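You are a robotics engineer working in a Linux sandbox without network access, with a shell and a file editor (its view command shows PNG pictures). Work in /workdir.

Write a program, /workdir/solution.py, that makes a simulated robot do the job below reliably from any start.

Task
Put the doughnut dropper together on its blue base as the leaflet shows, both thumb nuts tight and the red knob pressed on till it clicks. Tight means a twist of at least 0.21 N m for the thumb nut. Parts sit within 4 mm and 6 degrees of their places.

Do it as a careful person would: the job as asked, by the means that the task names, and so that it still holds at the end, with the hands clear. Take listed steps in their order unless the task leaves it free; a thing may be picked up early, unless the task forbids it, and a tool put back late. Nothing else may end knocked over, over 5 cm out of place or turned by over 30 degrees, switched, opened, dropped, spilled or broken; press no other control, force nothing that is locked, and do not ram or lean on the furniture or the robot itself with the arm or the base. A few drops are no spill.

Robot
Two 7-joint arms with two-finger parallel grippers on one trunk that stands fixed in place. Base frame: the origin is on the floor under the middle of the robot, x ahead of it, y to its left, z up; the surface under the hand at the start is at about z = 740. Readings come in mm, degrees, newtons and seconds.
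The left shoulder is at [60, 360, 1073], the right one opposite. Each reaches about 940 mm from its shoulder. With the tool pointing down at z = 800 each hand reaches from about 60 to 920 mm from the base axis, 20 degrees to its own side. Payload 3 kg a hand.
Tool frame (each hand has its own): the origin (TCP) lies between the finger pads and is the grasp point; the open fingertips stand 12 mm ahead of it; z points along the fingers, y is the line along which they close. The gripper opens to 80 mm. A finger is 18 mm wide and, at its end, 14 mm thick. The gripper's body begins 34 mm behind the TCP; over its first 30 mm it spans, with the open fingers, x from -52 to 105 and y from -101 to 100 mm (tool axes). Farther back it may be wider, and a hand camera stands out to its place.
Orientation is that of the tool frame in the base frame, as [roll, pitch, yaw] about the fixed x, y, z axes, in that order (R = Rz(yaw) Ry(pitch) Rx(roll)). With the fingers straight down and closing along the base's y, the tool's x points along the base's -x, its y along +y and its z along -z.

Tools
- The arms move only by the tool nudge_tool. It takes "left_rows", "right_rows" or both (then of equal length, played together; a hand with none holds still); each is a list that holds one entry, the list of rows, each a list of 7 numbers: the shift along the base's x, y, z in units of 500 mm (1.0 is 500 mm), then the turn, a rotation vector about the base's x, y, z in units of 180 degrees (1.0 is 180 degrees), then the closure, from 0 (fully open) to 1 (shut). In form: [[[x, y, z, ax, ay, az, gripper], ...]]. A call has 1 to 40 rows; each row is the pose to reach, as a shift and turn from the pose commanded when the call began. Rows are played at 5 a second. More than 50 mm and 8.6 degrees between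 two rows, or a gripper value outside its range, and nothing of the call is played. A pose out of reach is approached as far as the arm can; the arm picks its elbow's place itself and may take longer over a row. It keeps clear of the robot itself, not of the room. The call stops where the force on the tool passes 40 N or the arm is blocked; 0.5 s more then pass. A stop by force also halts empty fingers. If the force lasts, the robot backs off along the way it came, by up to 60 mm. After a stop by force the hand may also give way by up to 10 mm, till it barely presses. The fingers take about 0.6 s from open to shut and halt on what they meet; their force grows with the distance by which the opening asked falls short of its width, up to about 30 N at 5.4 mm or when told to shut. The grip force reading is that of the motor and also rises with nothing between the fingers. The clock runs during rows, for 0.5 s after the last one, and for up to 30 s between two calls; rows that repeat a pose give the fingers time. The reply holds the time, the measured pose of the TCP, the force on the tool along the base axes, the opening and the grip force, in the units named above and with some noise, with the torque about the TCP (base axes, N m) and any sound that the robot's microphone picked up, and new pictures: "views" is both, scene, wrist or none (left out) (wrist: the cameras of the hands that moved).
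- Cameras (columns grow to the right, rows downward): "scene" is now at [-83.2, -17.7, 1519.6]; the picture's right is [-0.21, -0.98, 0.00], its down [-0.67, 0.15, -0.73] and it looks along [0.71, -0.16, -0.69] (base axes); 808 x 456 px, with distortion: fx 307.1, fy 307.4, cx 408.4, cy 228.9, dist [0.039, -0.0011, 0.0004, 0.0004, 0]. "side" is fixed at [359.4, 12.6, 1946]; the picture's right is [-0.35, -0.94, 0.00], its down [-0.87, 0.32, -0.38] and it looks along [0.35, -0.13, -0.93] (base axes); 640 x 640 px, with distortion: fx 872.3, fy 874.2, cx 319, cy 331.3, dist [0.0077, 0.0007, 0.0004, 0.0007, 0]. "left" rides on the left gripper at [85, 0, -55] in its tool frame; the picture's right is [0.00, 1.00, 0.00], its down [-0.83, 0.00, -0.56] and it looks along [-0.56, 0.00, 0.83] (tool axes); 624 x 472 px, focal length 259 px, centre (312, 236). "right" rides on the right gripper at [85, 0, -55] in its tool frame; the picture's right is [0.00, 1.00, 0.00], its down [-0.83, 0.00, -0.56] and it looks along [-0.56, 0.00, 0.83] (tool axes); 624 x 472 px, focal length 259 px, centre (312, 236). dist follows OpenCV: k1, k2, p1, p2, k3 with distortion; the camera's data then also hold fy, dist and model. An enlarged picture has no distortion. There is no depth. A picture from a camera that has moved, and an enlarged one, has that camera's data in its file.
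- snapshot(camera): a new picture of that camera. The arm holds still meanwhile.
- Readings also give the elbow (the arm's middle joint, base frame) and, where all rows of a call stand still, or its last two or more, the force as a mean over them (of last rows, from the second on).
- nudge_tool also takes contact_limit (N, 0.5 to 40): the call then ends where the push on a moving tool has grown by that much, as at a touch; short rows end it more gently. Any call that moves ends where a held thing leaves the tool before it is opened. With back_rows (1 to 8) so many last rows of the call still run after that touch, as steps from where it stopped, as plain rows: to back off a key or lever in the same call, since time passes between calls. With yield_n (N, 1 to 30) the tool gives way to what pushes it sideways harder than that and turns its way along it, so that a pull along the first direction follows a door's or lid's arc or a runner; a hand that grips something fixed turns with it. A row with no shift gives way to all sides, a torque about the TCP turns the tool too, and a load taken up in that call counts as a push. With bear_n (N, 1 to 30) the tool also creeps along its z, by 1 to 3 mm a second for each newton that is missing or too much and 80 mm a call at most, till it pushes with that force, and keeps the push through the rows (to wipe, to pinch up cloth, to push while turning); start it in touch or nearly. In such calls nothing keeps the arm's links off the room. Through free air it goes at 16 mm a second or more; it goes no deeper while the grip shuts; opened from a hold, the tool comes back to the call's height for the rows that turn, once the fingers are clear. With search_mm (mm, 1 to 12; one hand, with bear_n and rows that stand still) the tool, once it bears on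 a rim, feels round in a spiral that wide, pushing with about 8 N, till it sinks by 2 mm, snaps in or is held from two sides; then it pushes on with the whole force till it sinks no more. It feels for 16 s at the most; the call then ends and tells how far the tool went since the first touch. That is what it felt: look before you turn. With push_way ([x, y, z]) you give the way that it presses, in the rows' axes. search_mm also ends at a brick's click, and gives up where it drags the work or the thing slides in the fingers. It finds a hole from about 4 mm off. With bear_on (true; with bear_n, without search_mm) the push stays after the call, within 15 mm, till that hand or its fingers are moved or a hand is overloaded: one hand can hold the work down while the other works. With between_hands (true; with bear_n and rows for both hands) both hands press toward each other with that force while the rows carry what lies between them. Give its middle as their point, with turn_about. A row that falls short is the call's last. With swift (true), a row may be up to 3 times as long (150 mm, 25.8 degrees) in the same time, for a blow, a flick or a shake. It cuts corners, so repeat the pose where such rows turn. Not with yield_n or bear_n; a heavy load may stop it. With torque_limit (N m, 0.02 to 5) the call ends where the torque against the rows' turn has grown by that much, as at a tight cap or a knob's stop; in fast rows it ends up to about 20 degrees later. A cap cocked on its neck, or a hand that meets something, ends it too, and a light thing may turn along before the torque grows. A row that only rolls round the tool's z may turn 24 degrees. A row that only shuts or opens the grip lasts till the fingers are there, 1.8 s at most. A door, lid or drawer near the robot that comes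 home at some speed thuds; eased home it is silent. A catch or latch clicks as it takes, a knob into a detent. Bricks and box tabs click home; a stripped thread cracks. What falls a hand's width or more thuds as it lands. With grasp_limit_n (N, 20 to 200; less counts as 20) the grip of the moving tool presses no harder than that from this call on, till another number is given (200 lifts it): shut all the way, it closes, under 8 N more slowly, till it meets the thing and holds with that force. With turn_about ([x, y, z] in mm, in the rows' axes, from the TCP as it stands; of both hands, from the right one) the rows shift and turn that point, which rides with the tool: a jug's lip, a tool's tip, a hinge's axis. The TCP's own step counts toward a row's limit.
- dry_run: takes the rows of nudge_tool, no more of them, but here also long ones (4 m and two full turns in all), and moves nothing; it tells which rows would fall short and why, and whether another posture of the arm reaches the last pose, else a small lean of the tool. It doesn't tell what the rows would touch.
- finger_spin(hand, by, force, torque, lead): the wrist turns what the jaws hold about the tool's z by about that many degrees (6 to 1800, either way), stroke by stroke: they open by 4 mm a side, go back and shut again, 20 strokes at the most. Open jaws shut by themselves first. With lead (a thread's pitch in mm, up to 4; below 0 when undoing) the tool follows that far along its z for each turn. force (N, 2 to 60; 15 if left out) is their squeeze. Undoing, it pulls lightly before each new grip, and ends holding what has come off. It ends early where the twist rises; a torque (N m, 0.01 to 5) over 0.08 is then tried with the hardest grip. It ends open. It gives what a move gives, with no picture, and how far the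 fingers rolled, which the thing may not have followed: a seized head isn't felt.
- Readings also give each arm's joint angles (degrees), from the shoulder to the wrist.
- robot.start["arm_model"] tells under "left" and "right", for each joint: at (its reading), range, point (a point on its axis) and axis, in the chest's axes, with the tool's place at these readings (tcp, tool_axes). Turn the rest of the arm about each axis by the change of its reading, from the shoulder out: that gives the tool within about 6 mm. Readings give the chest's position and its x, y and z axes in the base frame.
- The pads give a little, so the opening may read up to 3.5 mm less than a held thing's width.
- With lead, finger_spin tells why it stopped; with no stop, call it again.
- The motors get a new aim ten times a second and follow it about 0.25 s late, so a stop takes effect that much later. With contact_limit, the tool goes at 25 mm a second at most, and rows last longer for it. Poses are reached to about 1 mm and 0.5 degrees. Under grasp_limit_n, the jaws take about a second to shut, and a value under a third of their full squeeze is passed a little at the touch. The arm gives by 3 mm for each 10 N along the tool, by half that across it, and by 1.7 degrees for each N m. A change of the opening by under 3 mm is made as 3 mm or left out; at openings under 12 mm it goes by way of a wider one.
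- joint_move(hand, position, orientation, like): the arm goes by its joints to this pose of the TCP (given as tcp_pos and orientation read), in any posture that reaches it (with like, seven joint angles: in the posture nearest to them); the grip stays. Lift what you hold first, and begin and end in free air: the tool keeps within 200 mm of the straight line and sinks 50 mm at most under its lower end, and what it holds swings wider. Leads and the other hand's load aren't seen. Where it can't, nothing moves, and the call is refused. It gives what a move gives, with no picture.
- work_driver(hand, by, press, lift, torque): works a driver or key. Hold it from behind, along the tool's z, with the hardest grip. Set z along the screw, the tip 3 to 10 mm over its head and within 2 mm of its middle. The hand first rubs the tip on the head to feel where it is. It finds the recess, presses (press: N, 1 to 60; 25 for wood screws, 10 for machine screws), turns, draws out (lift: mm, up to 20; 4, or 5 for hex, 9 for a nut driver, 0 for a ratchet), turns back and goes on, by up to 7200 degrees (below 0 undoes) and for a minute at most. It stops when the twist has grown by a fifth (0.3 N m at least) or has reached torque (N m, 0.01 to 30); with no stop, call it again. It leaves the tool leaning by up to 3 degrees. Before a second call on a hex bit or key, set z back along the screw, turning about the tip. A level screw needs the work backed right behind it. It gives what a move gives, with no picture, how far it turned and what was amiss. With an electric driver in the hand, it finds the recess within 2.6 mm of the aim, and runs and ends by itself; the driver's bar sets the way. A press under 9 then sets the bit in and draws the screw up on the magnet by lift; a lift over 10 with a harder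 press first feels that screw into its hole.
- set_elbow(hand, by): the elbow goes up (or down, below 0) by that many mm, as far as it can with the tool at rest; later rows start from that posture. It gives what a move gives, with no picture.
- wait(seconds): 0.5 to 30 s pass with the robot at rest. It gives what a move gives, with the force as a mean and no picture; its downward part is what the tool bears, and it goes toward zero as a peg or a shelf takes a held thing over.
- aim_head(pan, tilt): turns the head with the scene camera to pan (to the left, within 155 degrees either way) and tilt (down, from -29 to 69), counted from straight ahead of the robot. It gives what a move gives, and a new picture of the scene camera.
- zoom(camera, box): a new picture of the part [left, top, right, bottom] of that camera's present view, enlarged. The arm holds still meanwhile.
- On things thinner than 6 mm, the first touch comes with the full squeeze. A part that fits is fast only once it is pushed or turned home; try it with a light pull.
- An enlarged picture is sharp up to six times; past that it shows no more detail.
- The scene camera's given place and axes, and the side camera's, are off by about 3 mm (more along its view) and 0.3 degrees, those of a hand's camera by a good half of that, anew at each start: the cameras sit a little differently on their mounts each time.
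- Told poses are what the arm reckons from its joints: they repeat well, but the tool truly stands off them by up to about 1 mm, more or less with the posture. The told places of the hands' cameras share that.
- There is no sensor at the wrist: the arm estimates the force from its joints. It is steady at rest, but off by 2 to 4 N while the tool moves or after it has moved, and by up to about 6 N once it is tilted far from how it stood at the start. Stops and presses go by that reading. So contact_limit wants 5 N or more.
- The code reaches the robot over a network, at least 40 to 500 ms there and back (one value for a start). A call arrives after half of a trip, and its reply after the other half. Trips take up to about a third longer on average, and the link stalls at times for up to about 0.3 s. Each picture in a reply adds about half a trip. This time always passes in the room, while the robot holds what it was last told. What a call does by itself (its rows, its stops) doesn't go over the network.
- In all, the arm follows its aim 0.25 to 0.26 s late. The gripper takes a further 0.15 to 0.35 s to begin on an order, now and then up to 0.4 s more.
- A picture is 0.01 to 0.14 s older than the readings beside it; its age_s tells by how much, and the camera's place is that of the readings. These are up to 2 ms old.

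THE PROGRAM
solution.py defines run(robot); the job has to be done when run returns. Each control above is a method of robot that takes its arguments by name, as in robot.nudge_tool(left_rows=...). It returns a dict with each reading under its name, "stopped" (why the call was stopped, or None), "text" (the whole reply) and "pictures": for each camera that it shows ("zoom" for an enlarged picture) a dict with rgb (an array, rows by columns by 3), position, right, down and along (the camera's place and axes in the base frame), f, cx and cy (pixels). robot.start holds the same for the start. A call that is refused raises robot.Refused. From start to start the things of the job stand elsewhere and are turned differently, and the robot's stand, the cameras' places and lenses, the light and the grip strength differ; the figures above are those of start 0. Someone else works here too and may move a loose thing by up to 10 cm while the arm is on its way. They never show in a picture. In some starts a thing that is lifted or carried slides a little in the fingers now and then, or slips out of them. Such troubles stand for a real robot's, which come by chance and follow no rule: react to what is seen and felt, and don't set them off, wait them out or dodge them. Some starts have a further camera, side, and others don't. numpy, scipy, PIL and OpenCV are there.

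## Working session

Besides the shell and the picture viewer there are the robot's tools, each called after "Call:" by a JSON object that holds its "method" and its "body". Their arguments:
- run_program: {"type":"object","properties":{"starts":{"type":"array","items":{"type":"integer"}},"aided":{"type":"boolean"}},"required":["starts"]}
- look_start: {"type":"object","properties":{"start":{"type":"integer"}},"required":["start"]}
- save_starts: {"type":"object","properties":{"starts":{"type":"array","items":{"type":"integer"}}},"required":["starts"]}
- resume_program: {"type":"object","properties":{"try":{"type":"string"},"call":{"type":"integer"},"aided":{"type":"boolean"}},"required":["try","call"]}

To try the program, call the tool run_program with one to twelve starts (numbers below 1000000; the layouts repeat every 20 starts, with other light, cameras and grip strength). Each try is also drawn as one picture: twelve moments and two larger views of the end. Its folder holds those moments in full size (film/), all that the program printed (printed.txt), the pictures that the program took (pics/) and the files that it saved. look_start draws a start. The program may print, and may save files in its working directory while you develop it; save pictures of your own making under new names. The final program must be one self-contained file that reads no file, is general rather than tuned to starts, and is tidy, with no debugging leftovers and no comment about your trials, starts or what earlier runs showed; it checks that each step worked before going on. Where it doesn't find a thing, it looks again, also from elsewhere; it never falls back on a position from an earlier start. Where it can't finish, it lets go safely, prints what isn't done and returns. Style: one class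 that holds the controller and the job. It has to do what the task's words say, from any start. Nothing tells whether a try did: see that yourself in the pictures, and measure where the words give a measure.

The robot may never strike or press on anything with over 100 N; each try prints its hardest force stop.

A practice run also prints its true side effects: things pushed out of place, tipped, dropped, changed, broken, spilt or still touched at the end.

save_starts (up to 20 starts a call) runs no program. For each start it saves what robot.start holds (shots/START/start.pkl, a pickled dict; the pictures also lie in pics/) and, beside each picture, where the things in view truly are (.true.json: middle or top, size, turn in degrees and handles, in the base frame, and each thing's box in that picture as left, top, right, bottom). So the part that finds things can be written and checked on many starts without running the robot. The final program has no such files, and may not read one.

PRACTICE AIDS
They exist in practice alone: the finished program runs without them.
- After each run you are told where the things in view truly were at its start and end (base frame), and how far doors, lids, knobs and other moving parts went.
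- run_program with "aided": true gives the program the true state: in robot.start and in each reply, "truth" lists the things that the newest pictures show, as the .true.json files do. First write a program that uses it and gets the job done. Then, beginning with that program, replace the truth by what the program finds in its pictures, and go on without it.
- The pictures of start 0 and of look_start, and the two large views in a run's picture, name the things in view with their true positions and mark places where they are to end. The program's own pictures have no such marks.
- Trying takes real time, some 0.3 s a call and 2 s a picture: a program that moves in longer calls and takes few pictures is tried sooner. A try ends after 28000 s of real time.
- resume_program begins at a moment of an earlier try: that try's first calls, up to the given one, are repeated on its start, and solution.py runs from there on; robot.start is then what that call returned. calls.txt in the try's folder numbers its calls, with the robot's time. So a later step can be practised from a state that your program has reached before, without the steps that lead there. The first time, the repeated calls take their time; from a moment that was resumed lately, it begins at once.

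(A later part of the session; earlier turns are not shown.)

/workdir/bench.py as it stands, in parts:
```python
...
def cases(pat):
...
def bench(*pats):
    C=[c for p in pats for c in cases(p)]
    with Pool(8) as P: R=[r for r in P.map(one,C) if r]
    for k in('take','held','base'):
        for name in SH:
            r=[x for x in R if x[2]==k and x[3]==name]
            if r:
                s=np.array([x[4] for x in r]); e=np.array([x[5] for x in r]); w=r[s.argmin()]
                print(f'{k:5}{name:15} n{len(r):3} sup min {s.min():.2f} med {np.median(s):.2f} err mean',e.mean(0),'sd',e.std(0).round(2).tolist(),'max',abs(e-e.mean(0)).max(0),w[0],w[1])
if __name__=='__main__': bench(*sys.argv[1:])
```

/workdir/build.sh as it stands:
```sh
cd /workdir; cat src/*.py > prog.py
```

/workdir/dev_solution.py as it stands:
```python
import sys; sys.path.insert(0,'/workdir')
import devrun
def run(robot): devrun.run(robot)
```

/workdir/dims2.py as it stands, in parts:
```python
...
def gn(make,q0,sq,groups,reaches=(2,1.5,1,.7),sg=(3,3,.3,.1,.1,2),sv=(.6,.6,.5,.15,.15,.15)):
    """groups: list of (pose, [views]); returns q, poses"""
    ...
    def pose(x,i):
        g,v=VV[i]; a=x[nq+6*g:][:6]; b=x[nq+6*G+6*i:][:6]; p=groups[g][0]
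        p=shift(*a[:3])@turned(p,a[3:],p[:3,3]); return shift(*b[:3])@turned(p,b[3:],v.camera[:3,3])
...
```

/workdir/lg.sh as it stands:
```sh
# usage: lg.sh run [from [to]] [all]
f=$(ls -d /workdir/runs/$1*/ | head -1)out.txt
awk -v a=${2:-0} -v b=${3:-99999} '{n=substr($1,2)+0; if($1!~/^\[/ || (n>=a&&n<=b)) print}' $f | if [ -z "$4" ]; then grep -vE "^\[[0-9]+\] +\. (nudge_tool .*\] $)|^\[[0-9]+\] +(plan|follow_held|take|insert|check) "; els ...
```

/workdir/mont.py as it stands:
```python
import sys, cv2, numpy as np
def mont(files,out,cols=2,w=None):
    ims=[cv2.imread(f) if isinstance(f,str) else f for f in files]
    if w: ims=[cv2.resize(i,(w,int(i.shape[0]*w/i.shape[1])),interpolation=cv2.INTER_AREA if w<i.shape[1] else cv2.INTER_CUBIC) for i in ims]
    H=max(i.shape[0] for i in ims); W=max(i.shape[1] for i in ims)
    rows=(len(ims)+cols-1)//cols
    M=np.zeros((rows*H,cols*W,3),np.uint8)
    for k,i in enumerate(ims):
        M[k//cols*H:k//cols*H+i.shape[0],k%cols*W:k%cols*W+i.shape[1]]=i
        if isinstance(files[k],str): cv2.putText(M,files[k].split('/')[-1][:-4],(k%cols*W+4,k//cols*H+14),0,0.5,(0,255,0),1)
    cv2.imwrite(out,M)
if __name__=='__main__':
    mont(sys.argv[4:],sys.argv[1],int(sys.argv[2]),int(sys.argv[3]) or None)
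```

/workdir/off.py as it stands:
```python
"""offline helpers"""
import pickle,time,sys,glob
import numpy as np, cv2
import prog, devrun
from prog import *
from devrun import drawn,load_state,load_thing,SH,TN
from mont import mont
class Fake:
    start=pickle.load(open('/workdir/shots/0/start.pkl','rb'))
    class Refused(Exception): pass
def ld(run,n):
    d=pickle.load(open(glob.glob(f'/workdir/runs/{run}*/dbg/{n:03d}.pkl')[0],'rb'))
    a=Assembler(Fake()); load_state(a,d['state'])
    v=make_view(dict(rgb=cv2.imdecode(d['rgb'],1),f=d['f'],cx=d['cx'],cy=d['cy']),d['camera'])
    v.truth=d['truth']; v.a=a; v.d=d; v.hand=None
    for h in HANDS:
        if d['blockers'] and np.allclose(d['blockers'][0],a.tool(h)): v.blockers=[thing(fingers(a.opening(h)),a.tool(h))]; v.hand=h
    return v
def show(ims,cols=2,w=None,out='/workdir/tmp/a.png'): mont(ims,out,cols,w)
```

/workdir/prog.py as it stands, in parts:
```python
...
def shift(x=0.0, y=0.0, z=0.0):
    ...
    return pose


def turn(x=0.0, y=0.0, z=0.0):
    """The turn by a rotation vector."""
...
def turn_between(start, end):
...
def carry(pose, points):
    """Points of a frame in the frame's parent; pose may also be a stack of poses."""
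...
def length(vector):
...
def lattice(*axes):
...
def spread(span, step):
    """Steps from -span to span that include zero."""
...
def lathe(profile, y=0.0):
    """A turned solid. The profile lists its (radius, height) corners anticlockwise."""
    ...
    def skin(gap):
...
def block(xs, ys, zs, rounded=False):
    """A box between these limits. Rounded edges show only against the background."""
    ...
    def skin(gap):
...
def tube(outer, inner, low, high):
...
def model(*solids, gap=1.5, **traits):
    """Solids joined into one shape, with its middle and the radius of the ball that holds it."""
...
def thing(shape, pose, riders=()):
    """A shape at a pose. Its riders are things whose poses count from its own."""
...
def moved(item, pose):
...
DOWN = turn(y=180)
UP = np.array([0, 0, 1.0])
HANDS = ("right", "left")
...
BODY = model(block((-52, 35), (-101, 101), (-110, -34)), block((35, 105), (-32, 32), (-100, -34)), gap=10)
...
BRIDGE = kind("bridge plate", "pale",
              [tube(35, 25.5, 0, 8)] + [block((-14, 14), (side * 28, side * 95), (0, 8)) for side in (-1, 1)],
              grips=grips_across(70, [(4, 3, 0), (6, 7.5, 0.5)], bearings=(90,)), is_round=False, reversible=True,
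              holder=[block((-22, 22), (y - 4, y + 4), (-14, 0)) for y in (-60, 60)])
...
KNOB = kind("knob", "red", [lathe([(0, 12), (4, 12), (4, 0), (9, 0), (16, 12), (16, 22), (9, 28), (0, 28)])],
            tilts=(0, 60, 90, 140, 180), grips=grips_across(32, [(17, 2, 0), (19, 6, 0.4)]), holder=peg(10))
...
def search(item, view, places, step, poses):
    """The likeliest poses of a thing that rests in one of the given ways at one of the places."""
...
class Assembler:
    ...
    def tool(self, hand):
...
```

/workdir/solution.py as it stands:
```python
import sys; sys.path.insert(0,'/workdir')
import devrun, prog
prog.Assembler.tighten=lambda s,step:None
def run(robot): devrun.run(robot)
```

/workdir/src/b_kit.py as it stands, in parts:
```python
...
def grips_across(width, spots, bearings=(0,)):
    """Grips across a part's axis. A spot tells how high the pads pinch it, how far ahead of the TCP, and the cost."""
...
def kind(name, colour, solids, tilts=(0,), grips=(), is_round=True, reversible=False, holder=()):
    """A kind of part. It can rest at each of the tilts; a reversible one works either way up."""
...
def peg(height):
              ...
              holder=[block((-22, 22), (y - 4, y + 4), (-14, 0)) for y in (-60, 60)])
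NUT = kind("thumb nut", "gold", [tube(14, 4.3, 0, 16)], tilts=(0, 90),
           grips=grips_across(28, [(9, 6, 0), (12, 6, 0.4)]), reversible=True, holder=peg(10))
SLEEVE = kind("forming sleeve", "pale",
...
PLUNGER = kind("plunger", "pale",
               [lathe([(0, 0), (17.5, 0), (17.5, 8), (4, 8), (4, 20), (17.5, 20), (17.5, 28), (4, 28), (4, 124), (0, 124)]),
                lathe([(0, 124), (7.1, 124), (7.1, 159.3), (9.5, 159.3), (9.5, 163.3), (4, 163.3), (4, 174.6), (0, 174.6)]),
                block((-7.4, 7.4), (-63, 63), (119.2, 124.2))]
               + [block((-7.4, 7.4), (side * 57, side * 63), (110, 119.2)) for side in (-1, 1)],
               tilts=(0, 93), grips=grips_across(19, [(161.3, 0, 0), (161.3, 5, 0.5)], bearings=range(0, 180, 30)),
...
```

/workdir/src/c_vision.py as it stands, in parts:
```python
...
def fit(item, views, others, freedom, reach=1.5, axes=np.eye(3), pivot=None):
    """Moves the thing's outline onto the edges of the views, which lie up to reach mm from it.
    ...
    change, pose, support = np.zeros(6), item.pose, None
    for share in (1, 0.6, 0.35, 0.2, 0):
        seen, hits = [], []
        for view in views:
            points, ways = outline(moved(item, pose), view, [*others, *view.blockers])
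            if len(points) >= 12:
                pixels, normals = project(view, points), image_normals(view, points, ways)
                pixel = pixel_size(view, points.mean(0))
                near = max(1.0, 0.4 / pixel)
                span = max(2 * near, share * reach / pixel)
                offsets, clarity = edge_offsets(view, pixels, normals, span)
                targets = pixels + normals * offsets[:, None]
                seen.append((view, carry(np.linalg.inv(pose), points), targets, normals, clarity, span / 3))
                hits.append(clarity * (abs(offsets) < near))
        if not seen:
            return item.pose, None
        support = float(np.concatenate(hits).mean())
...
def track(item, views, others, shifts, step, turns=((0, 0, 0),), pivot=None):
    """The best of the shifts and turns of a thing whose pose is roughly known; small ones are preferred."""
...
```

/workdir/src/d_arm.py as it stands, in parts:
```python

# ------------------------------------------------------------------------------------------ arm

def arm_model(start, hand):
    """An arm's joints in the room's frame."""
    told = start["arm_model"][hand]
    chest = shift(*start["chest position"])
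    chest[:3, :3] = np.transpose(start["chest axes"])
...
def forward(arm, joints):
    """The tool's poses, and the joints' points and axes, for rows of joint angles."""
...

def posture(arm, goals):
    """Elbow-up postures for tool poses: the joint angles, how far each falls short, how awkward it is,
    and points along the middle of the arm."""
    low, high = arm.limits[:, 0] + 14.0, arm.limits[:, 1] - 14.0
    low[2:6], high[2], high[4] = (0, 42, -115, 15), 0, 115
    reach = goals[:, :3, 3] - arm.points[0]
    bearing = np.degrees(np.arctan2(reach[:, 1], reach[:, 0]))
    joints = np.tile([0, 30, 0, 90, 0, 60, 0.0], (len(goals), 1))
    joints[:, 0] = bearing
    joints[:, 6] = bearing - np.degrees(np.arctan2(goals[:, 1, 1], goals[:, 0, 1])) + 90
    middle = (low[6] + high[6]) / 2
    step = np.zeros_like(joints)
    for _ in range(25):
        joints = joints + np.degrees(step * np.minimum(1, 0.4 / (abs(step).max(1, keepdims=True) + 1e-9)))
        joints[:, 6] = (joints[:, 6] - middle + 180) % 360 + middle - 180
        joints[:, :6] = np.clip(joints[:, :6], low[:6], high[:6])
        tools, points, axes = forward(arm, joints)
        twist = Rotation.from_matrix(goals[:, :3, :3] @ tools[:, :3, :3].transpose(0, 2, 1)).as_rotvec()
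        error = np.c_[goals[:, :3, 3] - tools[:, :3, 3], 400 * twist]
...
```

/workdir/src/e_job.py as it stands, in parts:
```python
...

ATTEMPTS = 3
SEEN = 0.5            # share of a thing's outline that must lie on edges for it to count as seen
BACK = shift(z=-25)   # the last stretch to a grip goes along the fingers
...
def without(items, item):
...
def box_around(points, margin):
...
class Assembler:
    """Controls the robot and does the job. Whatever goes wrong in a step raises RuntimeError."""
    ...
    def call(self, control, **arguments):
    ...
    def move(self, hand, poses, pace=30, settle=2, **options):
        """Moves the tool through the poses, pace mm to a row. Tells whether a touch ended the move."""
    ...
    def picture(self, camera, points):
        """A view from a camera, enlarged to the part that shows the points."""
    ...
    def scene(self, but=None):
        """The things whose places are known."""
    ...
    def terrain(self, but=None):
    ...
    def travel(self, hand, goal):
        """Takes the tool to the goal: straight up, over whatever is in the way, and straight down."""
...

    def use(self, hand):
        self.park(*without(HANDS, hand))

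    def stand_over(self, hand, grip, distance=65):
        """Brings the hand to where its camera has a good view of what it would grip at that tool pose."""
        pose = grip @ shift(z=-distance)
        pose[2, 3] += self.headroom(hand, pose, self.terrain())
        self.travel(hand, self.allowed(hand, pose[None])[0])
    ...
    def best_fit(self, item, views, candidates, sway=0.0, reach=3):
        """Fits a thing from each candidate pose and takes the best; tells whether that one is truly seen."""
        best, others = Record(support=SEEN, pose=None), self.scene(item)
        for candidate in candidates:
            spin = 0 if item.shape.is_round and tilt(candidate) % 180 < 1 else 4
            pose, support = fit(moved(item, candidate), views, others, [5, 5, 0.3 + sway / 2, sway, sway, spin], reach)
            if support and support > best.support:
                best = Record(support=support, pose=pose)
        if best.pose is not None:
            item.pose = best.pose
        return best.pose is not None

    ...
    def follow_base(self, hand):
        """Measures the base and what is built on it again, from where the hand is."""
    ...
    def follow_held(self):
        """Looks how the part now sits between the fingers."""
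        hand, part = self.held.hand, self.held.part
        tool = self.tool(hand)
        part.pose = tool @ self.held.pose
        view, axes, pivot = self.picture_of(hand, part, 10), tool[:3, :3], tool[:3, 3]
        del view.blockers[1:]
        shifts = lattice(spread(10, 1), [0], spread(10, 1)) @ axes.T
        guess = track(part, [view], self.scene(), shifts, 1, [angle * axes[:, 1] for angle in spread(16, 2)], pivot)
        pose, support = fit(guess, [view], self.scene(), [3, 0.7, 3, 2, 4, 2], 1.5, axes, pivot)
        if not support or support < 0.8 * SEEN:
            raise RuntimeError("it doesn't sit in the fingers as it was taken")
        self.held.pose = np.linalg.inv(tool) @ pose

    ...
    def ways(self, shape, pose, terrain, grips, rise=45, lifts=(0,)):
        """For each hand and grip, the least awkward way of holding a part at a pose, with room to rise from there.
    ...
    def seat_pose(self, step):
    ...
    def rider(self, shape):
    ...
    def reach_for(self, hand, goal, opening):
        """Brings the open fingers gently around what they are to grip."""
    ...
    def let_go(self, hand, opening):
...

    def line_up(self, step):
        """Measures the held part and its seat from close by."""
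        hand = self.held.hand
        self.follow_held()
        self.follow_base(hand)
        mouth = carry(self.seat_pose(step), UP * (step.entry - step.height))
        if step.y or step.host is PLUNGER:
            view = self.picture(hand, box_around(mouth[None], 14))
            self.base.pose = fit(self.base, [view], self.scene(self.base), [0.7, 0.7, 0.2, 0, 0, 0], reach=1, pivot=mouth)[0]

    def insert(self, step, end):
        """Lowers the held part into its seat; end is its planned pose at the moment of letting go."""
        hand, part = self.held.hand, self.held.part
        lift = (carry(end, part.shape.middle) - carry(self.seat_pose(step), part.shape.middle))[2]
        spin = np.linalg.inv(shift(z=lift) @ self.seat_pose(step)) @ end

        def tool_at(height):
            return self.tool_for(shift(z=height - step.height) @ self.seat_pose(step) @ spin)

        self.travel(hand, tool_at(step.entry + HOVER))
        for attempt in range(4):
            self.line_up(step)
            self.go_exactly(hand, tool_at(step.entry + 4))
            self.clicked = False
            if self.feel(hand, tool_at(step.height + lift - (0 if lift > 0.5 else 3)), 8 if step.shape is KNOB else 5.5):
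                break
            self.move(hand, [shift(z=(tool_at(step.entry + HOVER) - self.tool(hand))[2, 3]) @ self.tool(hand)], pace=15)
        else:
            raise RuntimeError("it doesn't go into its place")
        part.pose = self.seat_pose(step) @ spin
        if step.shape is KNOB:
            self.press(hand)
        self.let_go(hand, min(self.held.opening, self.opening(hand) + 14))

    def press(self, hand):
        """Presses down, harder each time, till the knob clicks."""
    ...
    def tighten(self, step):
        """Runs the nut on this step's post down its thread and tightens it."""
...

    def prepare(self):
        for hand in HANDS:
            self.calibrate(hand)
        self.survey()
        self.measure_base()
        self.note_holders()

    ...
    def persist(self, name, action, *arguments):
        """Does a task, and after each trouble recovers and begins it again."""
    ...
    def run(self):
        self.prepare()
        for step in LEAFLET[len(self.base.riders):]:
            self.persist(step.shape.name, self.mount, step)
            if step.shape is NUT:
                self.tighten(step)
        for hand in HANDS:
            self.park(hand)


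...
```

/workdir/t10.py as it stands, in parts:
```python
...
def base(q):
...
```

View /workdir/tmp/a.png

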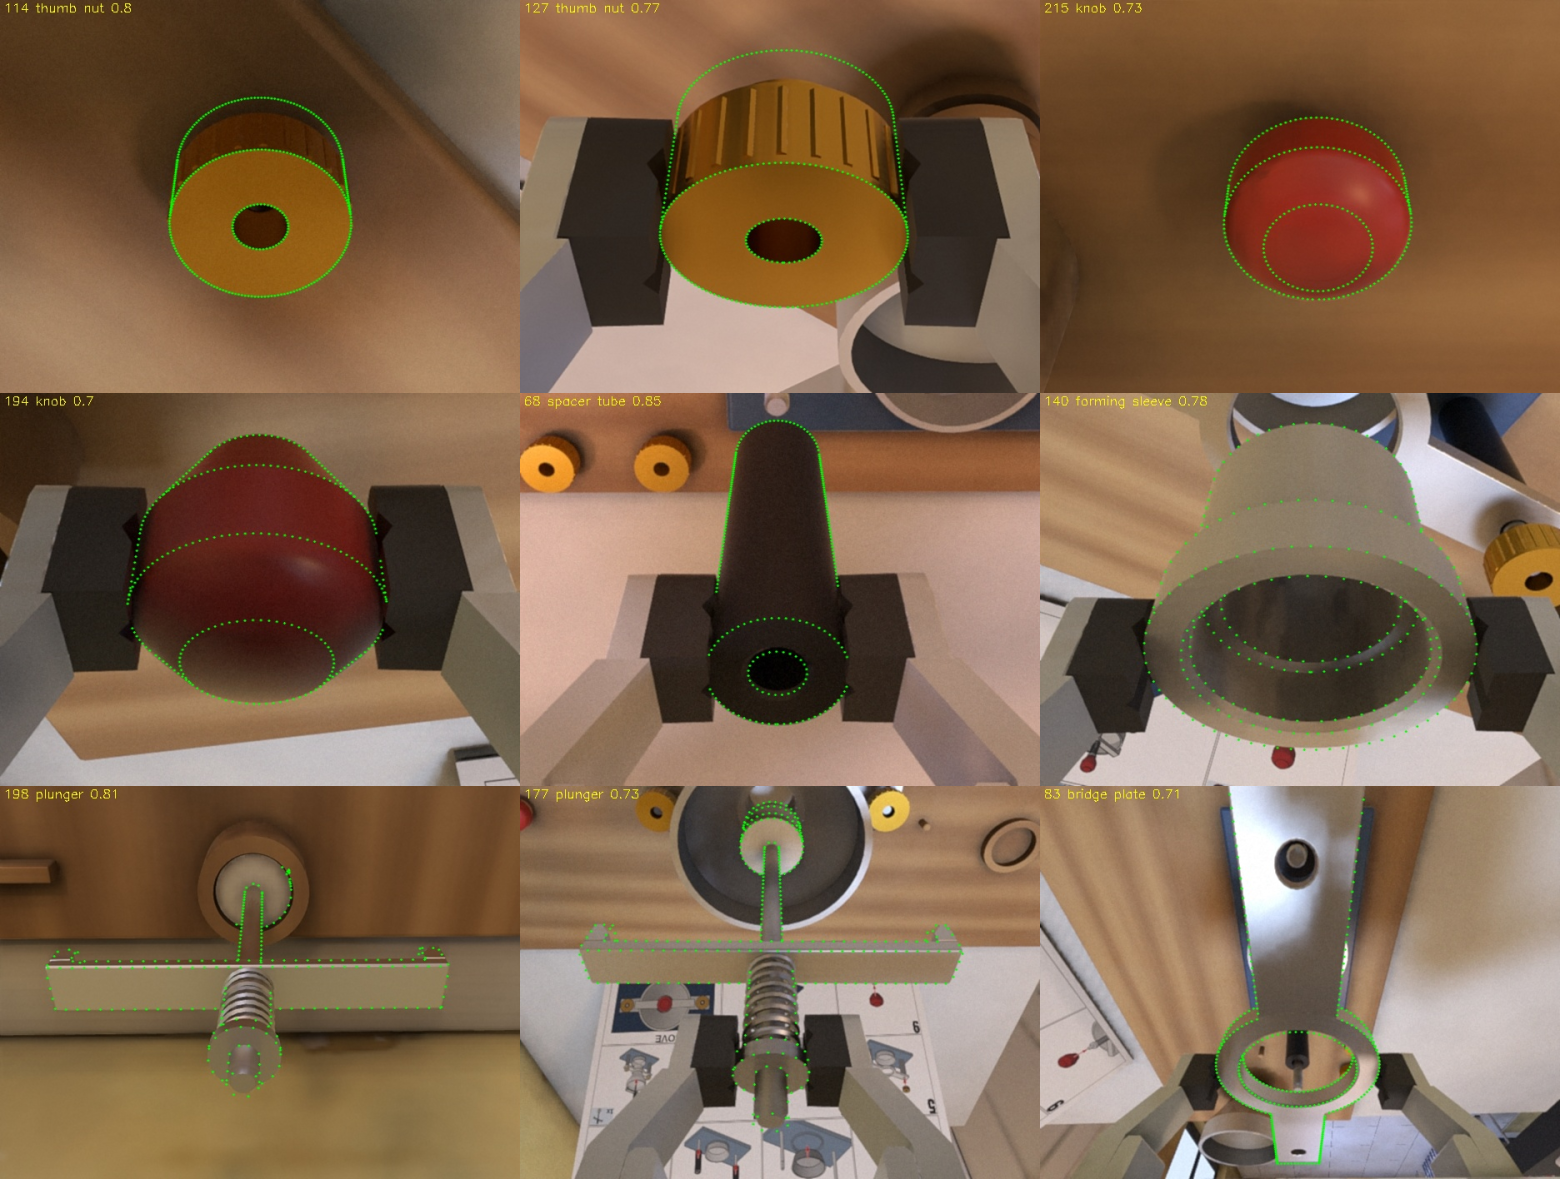

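```bash
cd /workdir && cat > t12.py <<'E'
from bench import *
from dims2 import gn
C=[c for c in cases('018')]
def held(name,n,kind='held'):
    G=[]
    for c in [c for c in C if c[3]==name and c[2]==kind][::n]:
        v=ld(c[0],c[1]); a=v.a; h,nm,pose=v.d['held']
        p,s=fit(thing(SH[name],a.tool(h)@pose),[v],[],[3,3,3,2,2,2],2)
        if s>.6: G.append((p,[v]))
    return G
def nut(q):
    rh,zh,ro,ri=q
    return model(lathe([(ri,0),(rh,0),(rh,zh),(ro,zh),(ro,16),(ri,16)]),gap=5)
import io,contextlib
def quiet(*a,**k):
    f=io.StringIO()
    with contextlib.redirect_stdout(f): r=gn(*a,**k)
    L=f.getvalue().split('\n'); print(r[0],[l for l in L if l.startswith('sd')]); return r
q,ims=quiet(nut,[9.5,5,14,4.3],[2,2,.05,.5],held('thumb nut',3),sg=(1,1,1,1,1,.01),sv=(.05,)*6)
def pl(q):
    rp,z1,z2,z3,rr,rs,zc,rc,zc2,rt,zt,w,L,zb,zb2,hi,zh=q
    return model(lathe([(0,0),(rp,0),(rp,z1),(rr,z1),(rr,z2),(rp,z2),(rp,z3),(rr,z3),(rr,124),(0,124)]),
      lathe([(0,124),(rs,124),(rs,zc),(rc,zc),(rc,zc2),(rt,zc2),(rt,zt),(0,zt)]),block((-w,w),(-L,L),(zb,zb2)),*[block((-w,w),(s*hi,s*L),(zh,zb)) for s in(-1,1)],gap=5)
q,ims2=quiet(pl,[17.5,8,20,28,4,7.1,159.3,9.5,163.3,4,174.6,7.4,63,119.2,124.2,57,110],[.3,2,2,1,.3,.3,1,.3,.1,.3,1,.3,1,1,1,2,2],held('plunger',2),sg=(1,1,1,1,1,1),sv=(.05,)*6)
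show(ims[:3]+ims2[:3],3,520)
E
python t12.py
```

```text
[ 9.23  4.75 13.97  4.29] ['sd [0.07 0.04 0.03 0.02]']
[ 17.55   0.46  21.35  27.13   4.01   7.31 159.11   9.56 163.27   3.98 174.95   7.41  63.11 118.7  123.97  57.35 109.12] ['sd [0.05 0.3  0.26 0.22 0.02 0.04 0.11 0.06 0.09 0.03 0.11 0.04 0.23 0.15 0.14 0.21 0.21]']
```

View /workdir/tmp/a.png

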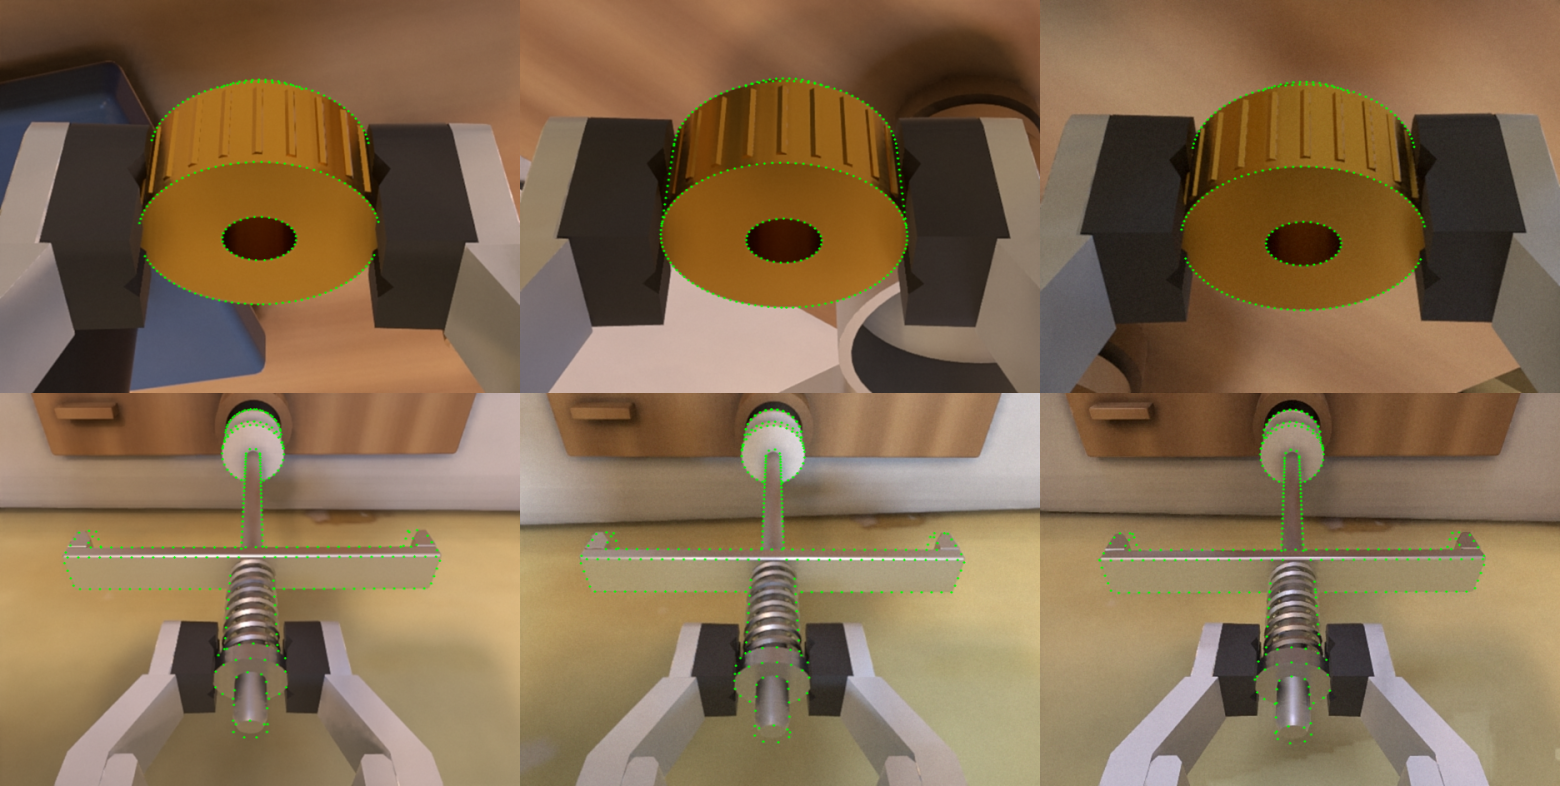

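```bash
cd /workdir && python - <<'E'
import re
def sub(f,a,b):
    s=open(f).read(); assert s.count(a)==1,(f,a,s.count(a)); open(f,'w').write(s.replace(a,b))
sub('src/b_kit.py','''NUT = kind("thumb nut", "gold", [tube(14, 4.3, 0, 16)], tilts=(0, 90),
           grips=grips_across(28, [(9, 6, 0), (12, 6, 0.4)]), reversible=True, holder=peg(10))''','''NUT = kind("thumb nut", "gold", [lathe([(4.3, 0), (9.2, 0), (9.2, 4.8), (14, 4.8), (14, 16), (4.3, 16)])],
           tilts=(0, 46, 90, 180), grips=grips_across(28, [(10, 5, 0), (10, 7.5, 0.4)]), holder=peg(10))''')
sub('src/e_job.py','[5, 5, 0.3 + sway / 2, sway, sway, spin]','[5, 5, 1 + sway / 2, sway, sway, spin]')
sub('src/c_vision.py','near = max(1.0, 0.4 / pixel)','near = max(1.0, 0.5 / pixel)')
E
bash build.sh; export OMP_NUM_THREADS=1; sed -i 's/Pool(8)/Pool(2)/' bench.py; python bench.py 018 017; cat > t13.py <<'E'
from off import *
v=ld('018_start8',179); a=v.a; h,nm,pose=v.d['held']; tool=a.tool(h); part=thing(PLUNGER,tool@pose); axes,pivot=tool[:3,:3],tool[:3,3]
print(pose[:3,3])
for ys in ([0],spread(2,1)):
  shifts = lattice(spread(10, 1), ys, spread(10, 1)) @ axes.T
  g=track(part,[v],[],shifts,1,[an*axes[:,1] for an in spread(16,2)],pivot)
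  print('guess',(np.linalg.inv(tool)@g.pose-pose)[:3,3],turn_between(part.pose,g.pose))
  for reach in (1.5,2.5,4):
    p,s=fit(g,[v],[],[3,.7,3,2,4,2],reach,axes,pivot); print(reach,round(s,2),(np.linalg.inv(tool)@p-pose)[:3,3],turn_between(part.pose,p))
    p,s=fit(moved(g,p),[v],[],[3,.7,3,2,4,2],reach,axes,pivot); print('  again',round(s,2),(np.linalg.inv(tool)@p-pose)[:3,3],turn_between(part.pose,p))
E
python t13.py
```

```text
take drip pan        n  9 sup min 0.91 med 0.96 err mean [0.4 0.  0.4] sd [0.48, 0.43, 0.63] max [0.9 0.7 1.2] 018_start4 16
take spacer tube     n 18 sup min 0.88 med 0.94 err mean [0.6 0.2 0. ] sd [0.75, 0.67, 0.42] max [1.8 1.6 1.1] 018_start3 35
take bridge plate    n 10 sup min 0.79 med 0.88 err mean [ 0.1 -0.3  0.5] sd [0.41, 0.33, 0.47] max [0.7 0.6 0.9] 018_start2 75
take thumb nut       n 18 sup min 0.99 med 1.00 err mean [ 0.3 -0.1  0.6] sd [0.61, 0.39, 0.45] max [1.5 0.8 1.1] 018_start4 105
take forming sleeve  n  9 sup min 0.87 med 0.91 err mean [ 0.4 -0.1  0.7] sd [0.46, 0.27, 0.41] max [0.7 0.5 0.8] 018_start2 132
take batter hopper   n 10 sup min 0.77 med 0.88 err mean [0.2 0.  0.5] sd [0.26, 0.43, 0.22] max [0.4 0.8 0.4] 018_start5 179
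take plunger         n  9 sup min 0.78 med 0.85 err mean [ 0.2 -0.8  0.9] sd [0.47, 1.02, 0.57] max [0.7 2.3 1. ] 018_start2 169
take knob            n  9 sup min 0.70 med 0.74 err mean [ 0.4 -0.1  0.6] sd [0.47, 0.3, 0.53] max [0.7 0.7 0.9] 018_start6 198
held drip pan        n 18 sup min 0.86 med 0.95 err mean [0.7 0.1 0.3] sd [0.43, 0.49, 0.72] max [1.1 1.1 1.8] 018_start4 24
held spacer tube     n 36 sup min 0.83 med 0.90 err mean [ 0.3 -0.   0.3] sd [0.65, 0.75, 0.63] max [1.8 2.1 1.3] 018_start0 66
held bridge plate    n 22 sup min 0.76 med 0.81 err mean [ 0.2 -0.3  0.5] sd [0.39, 0.47, 0.59] max [0.8 0.9 1.5] 018_start4 94
held thumb nut       n 38 sup min 0.95 med 0.98 err mean [ 0.8 -0.   0.1] sd [0.52, 0.62, 0.6] max [1.3 2.  1.7] 018_start4 113
held forming sleeve  n 18 sup min 0.79 med 0.87 err mean [0.4 0.1 0.7] sd [0.58, 0.48, 0.53] max [1.  1.2 1.1] 017_start1 160
held batter hopper   n 16 sup min 0.73 med 0.83 err mean [-0.1  0.  -0.2] sd [0.54, 0.52, 0.49] max [1.2 1.2 1.2] 018_start0 167
held plunger         n 18 sup min 0.59 med 0.81 err mean [ 0.3 -0.4  1. ] sd [0.59, 0.75, 0.9] max [1.6 1.9 2. ] 018_start8 179
held knob            n 24 sup min 0.71 med 0.75 err mean [-0.1 -0.8  1.4] sd [0.66, 0.69, 0.71] max [1.1 1.7 1.3] 018_start6 204
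base base            n 98 sup min 0.62 med 0.80 err mean [0.2 0.2 2.6] sd [0.59, 0.71, 0.58] max [1.9 4.4 1.5] 017_start1 131
[ -0.6   0.  160.1]
guess [-1.6  0.  -2.1] [-2.   0.1  0. ]
1.5 0.59 [-0.1  2.6 -1.3] [-0.9 -0.7  0.3]
  again 0.79 [ 0.4  2.4 -0.4] [-0.2 -0.4  0. ]
2.5 0.76 [ 0.4  2.6 -0.8] [-0.3 -0.6  0.2]
  again 0.8 [ 0.3  2.4 -0.1] [-0.1 -0.4 -0. ]
4 0.77 [ 0.4  2.5 -0.6] [-0.2 -0.6  0.2]
  again 0.82 [ 0.3  2.4 -0.2] [-0.1 -0.4  0. ]
guess [0. 2. 0.] [0. 0. 0.]
1.5 0.8 [ 0.3  2.4 -0.1] [-0.1 -0.4 -0.1]
  again 0.8 [ 0.3  2.4 -0.1] [-0.1 -0.4 -0.1]
2.5 0.81 [ 0.3  2.4 -0.2] [-0.1 -0.4 -0.1]
  again 0.8 [ 0.3  2.4 -0.1] [-0.1 -0.4 -0. ]
4 0.79 [ 0.3  2.4 -0.1] [-0.1 -0.4 -0.1]
  again 0.81 [ 0.3  2.4 -0.2] [-0.1 -0.4 -0. ]
```

```bash
cd /workdir && python - <<'E'
def sub(f,a,b):
    s=open(f).read(); assert s.count(a)==1,(f,a,s.count(a)); open(f,'w').write(s.replace(a,b))
sub('src/e_job.py','lattice(spread(10, 1), [0], spread(10, 1)) @ axes.T','lattice(spread(10, 1), spread(2, 1), spread(10, 1)) @ axes.T')
sub('src/e_job.py','[3, 0.7, 3, 2, 4, 2], 1.5, axes, pivot','[3, 0.7, 3, 2, 4, 2], 2.5, axes, pivot')
sub('bench.py',",w[0],w[1])",",w[0],w[1],'|',*r[length(e-e.mean(0)).argmax()][:2])")
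E
bash build.sh; export OMP_NUM_THREADS=1; python bench.py 018 017 | grep -E "held|base|take plunger"
```

```text
take plunger         n  9 sup min 0.78 med 0.85 err mean [ 0.2 -0.8  0.9] sd [0.47, 1.02, 0.57] max [0.7 2.3 1. ] 018_start2 169 | 017_start1 193
held drip pan        n 18 sup min 0.87 med 0.95 err mean [0.7 0.1 0.3] sd [0.41, 0.51, 0.74] max [1.1 1.1 1.8] 018_start4 24 | 018_start8 22
held spacer tube     n 36 sup min 0.83 med 0.89 err mean [ 0.3 -0.   0.3] sd [0.65, 0.76, 0.64] max [1.8 2.1 1.3] 018_start0 66 | 017_start1 61
held bridge plate    n 22 sup min 0.76 med 0.81 err mean [ 0.2 -0.3  0.5] sd [0.39, 0.48, 0.6] max [0.8 0.9 1.6] 018_start6 87 | 018_start6 87
held thumb nut       n 38 sup min 0.93 med 0.98 err mean [ 0.8 -0.   0.1] sd [0.52, 0.62, 0.6] max [1.3 2.  1.7] 018_start5 139 | 017_start1 98
held forming sleeve  n 18 sup min 0.79 med 0.87 err mean [0.4 0.1 0.7] sd [0.58, 0.48, 0.53] max [1.  1.2 1.1] 017_start1 160 | 017_start1 160
held batter hopper   n 16 sup min 0.72 med 0.82 err mean [-0.2 -0.1 -0.4] sd [0.52, 0.52, 0.38] max [1.1 1.1 0.8] 018_start0 167 | 018_start5 185
held plunger         n 18 sup min 0.75 med 0.82 err mean [ 0.3 -0.4  1. ] sd [0.57, 0.74, 0.66] max [1.4 1.7 1.2] 018_start4 202 | 017_start1 199
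held knob            n 24 sup min 0.70 med 0.75 err mean [-0.1 -0.8  1.4] sd [0.66, 0.68, 0.7] max [1.1 1.7 1.3] 018_start6 204 | 018_start2 194
base base            n 98 sup min 0.62 med 0.80 err mean [0.2 0.2 2.6] sd [0.59, 0.71, 0.58] max [1.9 4.4 1.5] 017_start1 131 | 018_start4 87
```

```bash
cd /workdir && bash lg.sh 018_start4 76 101 | cut -c1-190; python mont.py tmp/a.png 2 600 runs/018_start4/dbg/087.jpg runs/018_start4/dbg/094.jpg
```

```text
[76] fit bridge plate [76] sup 0.88 [710.6 -383. 770.1] tilt 0.0 d [-0.2 0.4 -0. ] err [-0.4 -0. 0.1] ttilt 0
[76] -> right final cost 0.38 yaw/lean (-89, 0) (-268, 0) [710.6 -383. 773.1] [762.2 -125.4 844.4]
[83] fit bridge plate [83] sup 0.77 [710.5 -382.7 815.5] tilt 0.5 d [0.1 -0.9 -0.5] err [0.5 -0.7 0.5] ttilt 0
[83] -> held change [0.1 0.1 -0.5] [-0.4 -0.4 -0. ]
[83] -> right final cost 0.08 yaw/lean (-89, 1) (-269, 1) [710.5 -382.8 816.7] [762.3 -125.4 843.1]
[86] fit bridge plate [86] sup 0.74 [762.8 -125.9 902.8] tilt 0.3 d [-0.1 -0. 0.1] err [-0.2 0.1 0.8] ttilt 0
[86] -> held change [0. 0.1 -0.1] [-0. -0. -0.2]
[87] fit base [87] sup 0.71 [761.2 -119.8 809.4] tilt 0.0 d [0. 1.6 0. ] err [-0.8 6.2 2.4] ttilt 0
[91] . nudge_tool r 7 {'contact_limit': 7} t 186.3 [761.7 -119.6 869.2] o 69.3 F [1.2, -1.2, 2.8] q [27 48 -10 77 9 55 -76] stopped in row 3 (right hand): TOUCH
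[92] . nudge_tool r 6 {'contact_limit': 7} t 187.5 [762.1 -119.6 869.1] o 69.3 F [0.3, -1.2, 3.2] q [26 48 -10 76 9 56 -76] stopped in row 2 (right hand): TOUCH
[94] fit bridge plate [94] sup 0.73 [761.6 -119.5 901.9] tilt 0.3 d [-0. 0.1 -0. ] err [0.6 -0.5 0.9] ttilt 0
[94] -> held change [-0.1 -0. 0. ] [0.2 0. 0.1]
[95] fit base [95] sup 0.87 [761.8 -126.9 809.5] tilt 0.0 d [-0.4 -1.1 0.1] err [-0.2 -0.9 2.5] ttilt 0
```

View /workdir/tmp/a.png

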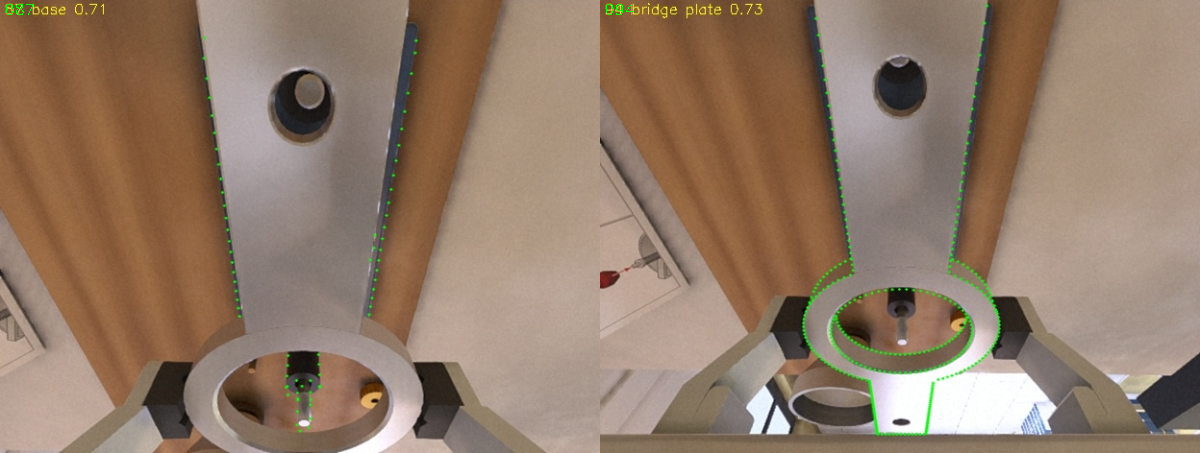

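```bash
cd /workdir && cat > ed.py <<'E'
def sub(f,a,b):
    f='/workdir/src/'+f; s=open(f).read(); assert s.count(a)==1,(f,a,s.count(a)); open(f,'w').write(s.replace(a,b))
def method(name,new,f='e_job.py',indent='    '):
    """replace a def (with its body) by new text; new='' deletes"""
    import re
    f='/workdir/src/'+f; s=open(f).read()
    m=re.search(r'^'+indent+r'def '+name+r'\(.*?(?=^'+indent+r'(def |# ----|@)|^[^\s]|\Z)',s,re.S|re.M); assert m,name
    tail=m[0][len(m[0].rstrip('\n')):]
    open(f,'w').write(s[:m.start()]+(new.strip('\n')+tail if new else '')+s[m.end():])
def func(name,new,f): method(name,new,f,'')
E
python - <<'E'
from ed import *
sub('d_arm.py','''def posture(arm, goals):
    """Elbow-up postures for tool poses: the joint angles, how far each falls short, how awkward it is,
    and points along the middle of the arm."""
    low, high = arm.limits[:, 0] + 14.0, arm.limits[:, 1] - 14.0
    low[2:6], high[2], high[4] = (0, 42, -115, 15), 0, 115
    reach = goals[:, :3, 3] - arm.points[0]
    bearing = np.degrees(np.arctan2(reach[:, 1], reach[:, 0]))
    joints = np.tile([0, 30, 0, 90, 0, 60, 0.0], (len(goals), 1))
    joints[:, 0] = bearing
    joints[:, 6] = bearing - np.degrees(np.arctan2(goals[:, 1, 1], goals[:, 0, 1])) + 90
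''','''def posture(arm, goals, swivel=SWIVEL):
    """Elbow-up postures for tool poses: the joint angles, how far each falls short, how awkward it is,
    and points along the middle of the arm."""
    low, high = arm.limits[:, 0] + 14.0, arm.limits[:, 1] - 14.0
    low[2:6], high[2], high[4] = (swivel, 42, -115, 15), swivel, 115
    reach = goals[:, :3, 3] - arm.points[0]
    bearing = np.degrees(np.arctan2(reach[:, 1], reach[:, 0]))
    joints = np.tile([0, 30, 0, 90, 0, 60, 0.0], (len(goals), 1))
    joints[:, 0] = bearing
    joints[:, 6] = bearing - np.degrees(np.arctan2(goals[:, 1, 1], goals[:, 0, 1])) + 90
    joints[:, [0, 6]] *= np.sign(arm.axes[0, 2])
''')
sub('d_arm.py','''------ arm

''','''------ arm

SWIVEL = -15   # the third joint's angle at work, which keeps the elbow in and off walls beside the robot


''')
method('park','''
    def high_pose(self, hand, ahead, inward, yaw):
        """A pose high over the table, ahead and inward of the shoulder, with the camera turned outward by yaw."""
        x, y, _ = self.arms[hand].points[0]
        return shift(x + ahead, y - inward * np.sign(y), self.table + 400) @ turn(z=-yaw * np.sign(y)) @ DOWN

    def swing(self, hand, goal, swivel):
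        """Goes by the joints to a high pose, since rows would leave the elbow's place to chance."""
        if not self.is_parked(hand):
            self.travel(hand, self.high_pose(hand, *READY))
        stopped = self.call("joint_move", hand=hand, position=goal[:3, 3].tolist(),
                            orientation=Rotation.from_matrix(goal[:3, :3]).as_euler("xyz", degrees=True).tolist(),
                            like=posture(self.arms[hand], goal[None], swivel).joints[0].tolist())["stopped"]
        if stopped:
            raise RuntimeError(f"the arm was {stopped}")

    def is_parked(self, hand):
        return length((self.tool(hand) - self.high_pose(hand, *PARKED))[:3, 3]) < 30

    def park(self, hand):
        """Takes a hand out of the way and out of the head's view of the board."""
        if not self.is_parked(hand):
            self.swing(hand, self.high_pose(hand, *PARKED), 0)
''')
method('use','''
    def use(self, hand):
        """Makes room for a hand to work, and turns its elbow in."""
        self.park(*without(HANDS, hand))
        if self.readings[hand + "_joint angles"][2] > SWIVEL / 3:
            self.swing(hand, self.high_pose(hand, *READY), SWIVEL)
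''')
sub('e_job.py','''ATTEMPTS = 3
''','''ATTEMPTS = 6
READY = 590, 90, 0    # high poses of a hand
PARKED = 380, 0, 90
''')
method('line_up','''
    def line_up(self, step):
        """Measures the held part and its seat from close by."""
        hand = self.held.hand
        if step.shape is BRIDGE:
            over = self.tool(hand)
            self.move(hand, [over @ shift(y=45)], pace=15)
            self.follow_base(hand)
            self.move(hand, [over], pace=15)
        else:
            self.follow_base(hand)
        mouth = carry(self.seat_pose(step), UP * (step.entry - step.height))
        if step.y or step.host is PLUNGER:
            view = self.picture(hand, box_around(mouth[None], 14))
            self.base.pose = fit(self.base, [view], self.scene(self.base), [0.7, 0.7, 0.2, 0, 0, 0], reach=1, pivot=mouth)[0]
        self.follow_held()
''')
sub('e_job.py','''        if step.shape is KNOB:
            self.press(hand)
''','')
method('press','')
sub('e_job.py','''    def prepare(self):''','''    def press(self):
        """Presses on the knob with the shut fingertips, harder each time, till it clicks."""
        top = Record(pose=shift(z=KNOB.skin[:, 2].max() + 16) @ DOWN, opening=0)
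        costs, poses = self.ways(KNOB, self.base.pose @ self.rider(KNOB).pose, self.terrain(), [top])
        if costs.min() == np.inf:
            raise RuntimeError("no hand can press it there")
        hand, goal = HANDS[costs.argmin()], poses[costs.argmin(), 0] @ top.pose
        self.use(hand)
        self.reach_for(hand, goal, 0)
        for limit in (16, 22, 28, 34):
            if not self.clicked:
                self.move(hand, [shift(z=-35) @ goal], pace=2, settle=0, contact_limit=limit)
                self.move(hand, [goal], pace=5, settle=0)
        self.let_go(hand, 0)
        if not self.clicked:
            raise RuntimeError("it didn't click")

    def prepare(self):''')
sub('e_job.py','''                self.tighten(step)
''','''                self.tighten(step)
        if not self.clicked:
            self.persist("knob", self.press)
''')
E
bash build.sh; python - <<'E'
from off import *
a=Assembler(Fake())
for h in HANDS:
    print(a.arms[h].axes[0],a.arms[h].axes[6])
    for P,s in ((READY,SWIVEL),(PARKED,0)):
        g=a.high_pose(h,*P); p=posture(a.arms[h],g[None],s); print(h,g[:3,3],p.joints[0],p.short,p.line[0,-1])
    j=np.linspace(posture(a.arms[h],a.high_pose(h,*READY)[None],10).joints[0],posture(a.arms[h],a.high_pose(h,*PARKED)[None],0).joints[0],7)
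    T,P,_=forward(a.arms[h],j); print(T[:,:3,3].T, P[:,3,1], carry(T,BODY.skin)[...,1].min(1))
E
cp dev_solution.py solution.py
```

```text
[0. 0. 1.] [-0. -0. -1.]
right [ 650. -270. 1140.] [ 22.9   6.6 -15.  100.2   1.8  73.4   7.5] [0.] [ 174.8 -334.7 1377.7]
right [ 440. -360. 1140.] [ -0.  -32.3   0.  139.8   0.   72.4 -90. ] [0.] [ -39.  -360.  1384.3]
[[ 650.   617.2  583.   547.6  511.7  475.6  440. ]
 [-270.  -287.9 -305.4 -321.9 -336.8 -349.7 -360. ]
 [1140.  1149.4 1155.4 1157.6 1155.9 1150.  1140. ]] [-347.3 -349.  -350.8 -352.9 -355.1 -357.4 -360. ] [-371.  -394.  -409.5 -417.7 -442.8 -458.8 -465. ]
[ 0.  0. -1.] [-0.  0.  1.]
left [ 650.  270. 1140.] [ 22.9   6.6 -15.  100.2   1.8  73.4   7.4] [0.] [ 174.8  334.8 1377.7]
left [ 440.  360. 1140.] [ -0.  -32.3   0.  139.8   0.   72.4 -90. ] [0.] [ -39.   360.  1384.2]
[[ 650.   617.2  583.   547.6  511.6  475.6  440. ]
 [ 270.   287.9  305.5  321.9  336.9  349.7  360. ]
 [1140.  1149.4 1155.4 1157.7 1155.9 1150.  1140. ]] [347.3 349.  350.9 352.9 355.1 357.5 360. ] [169.  175.1 189.2 210.5 238.3 271.4 308. ]
```

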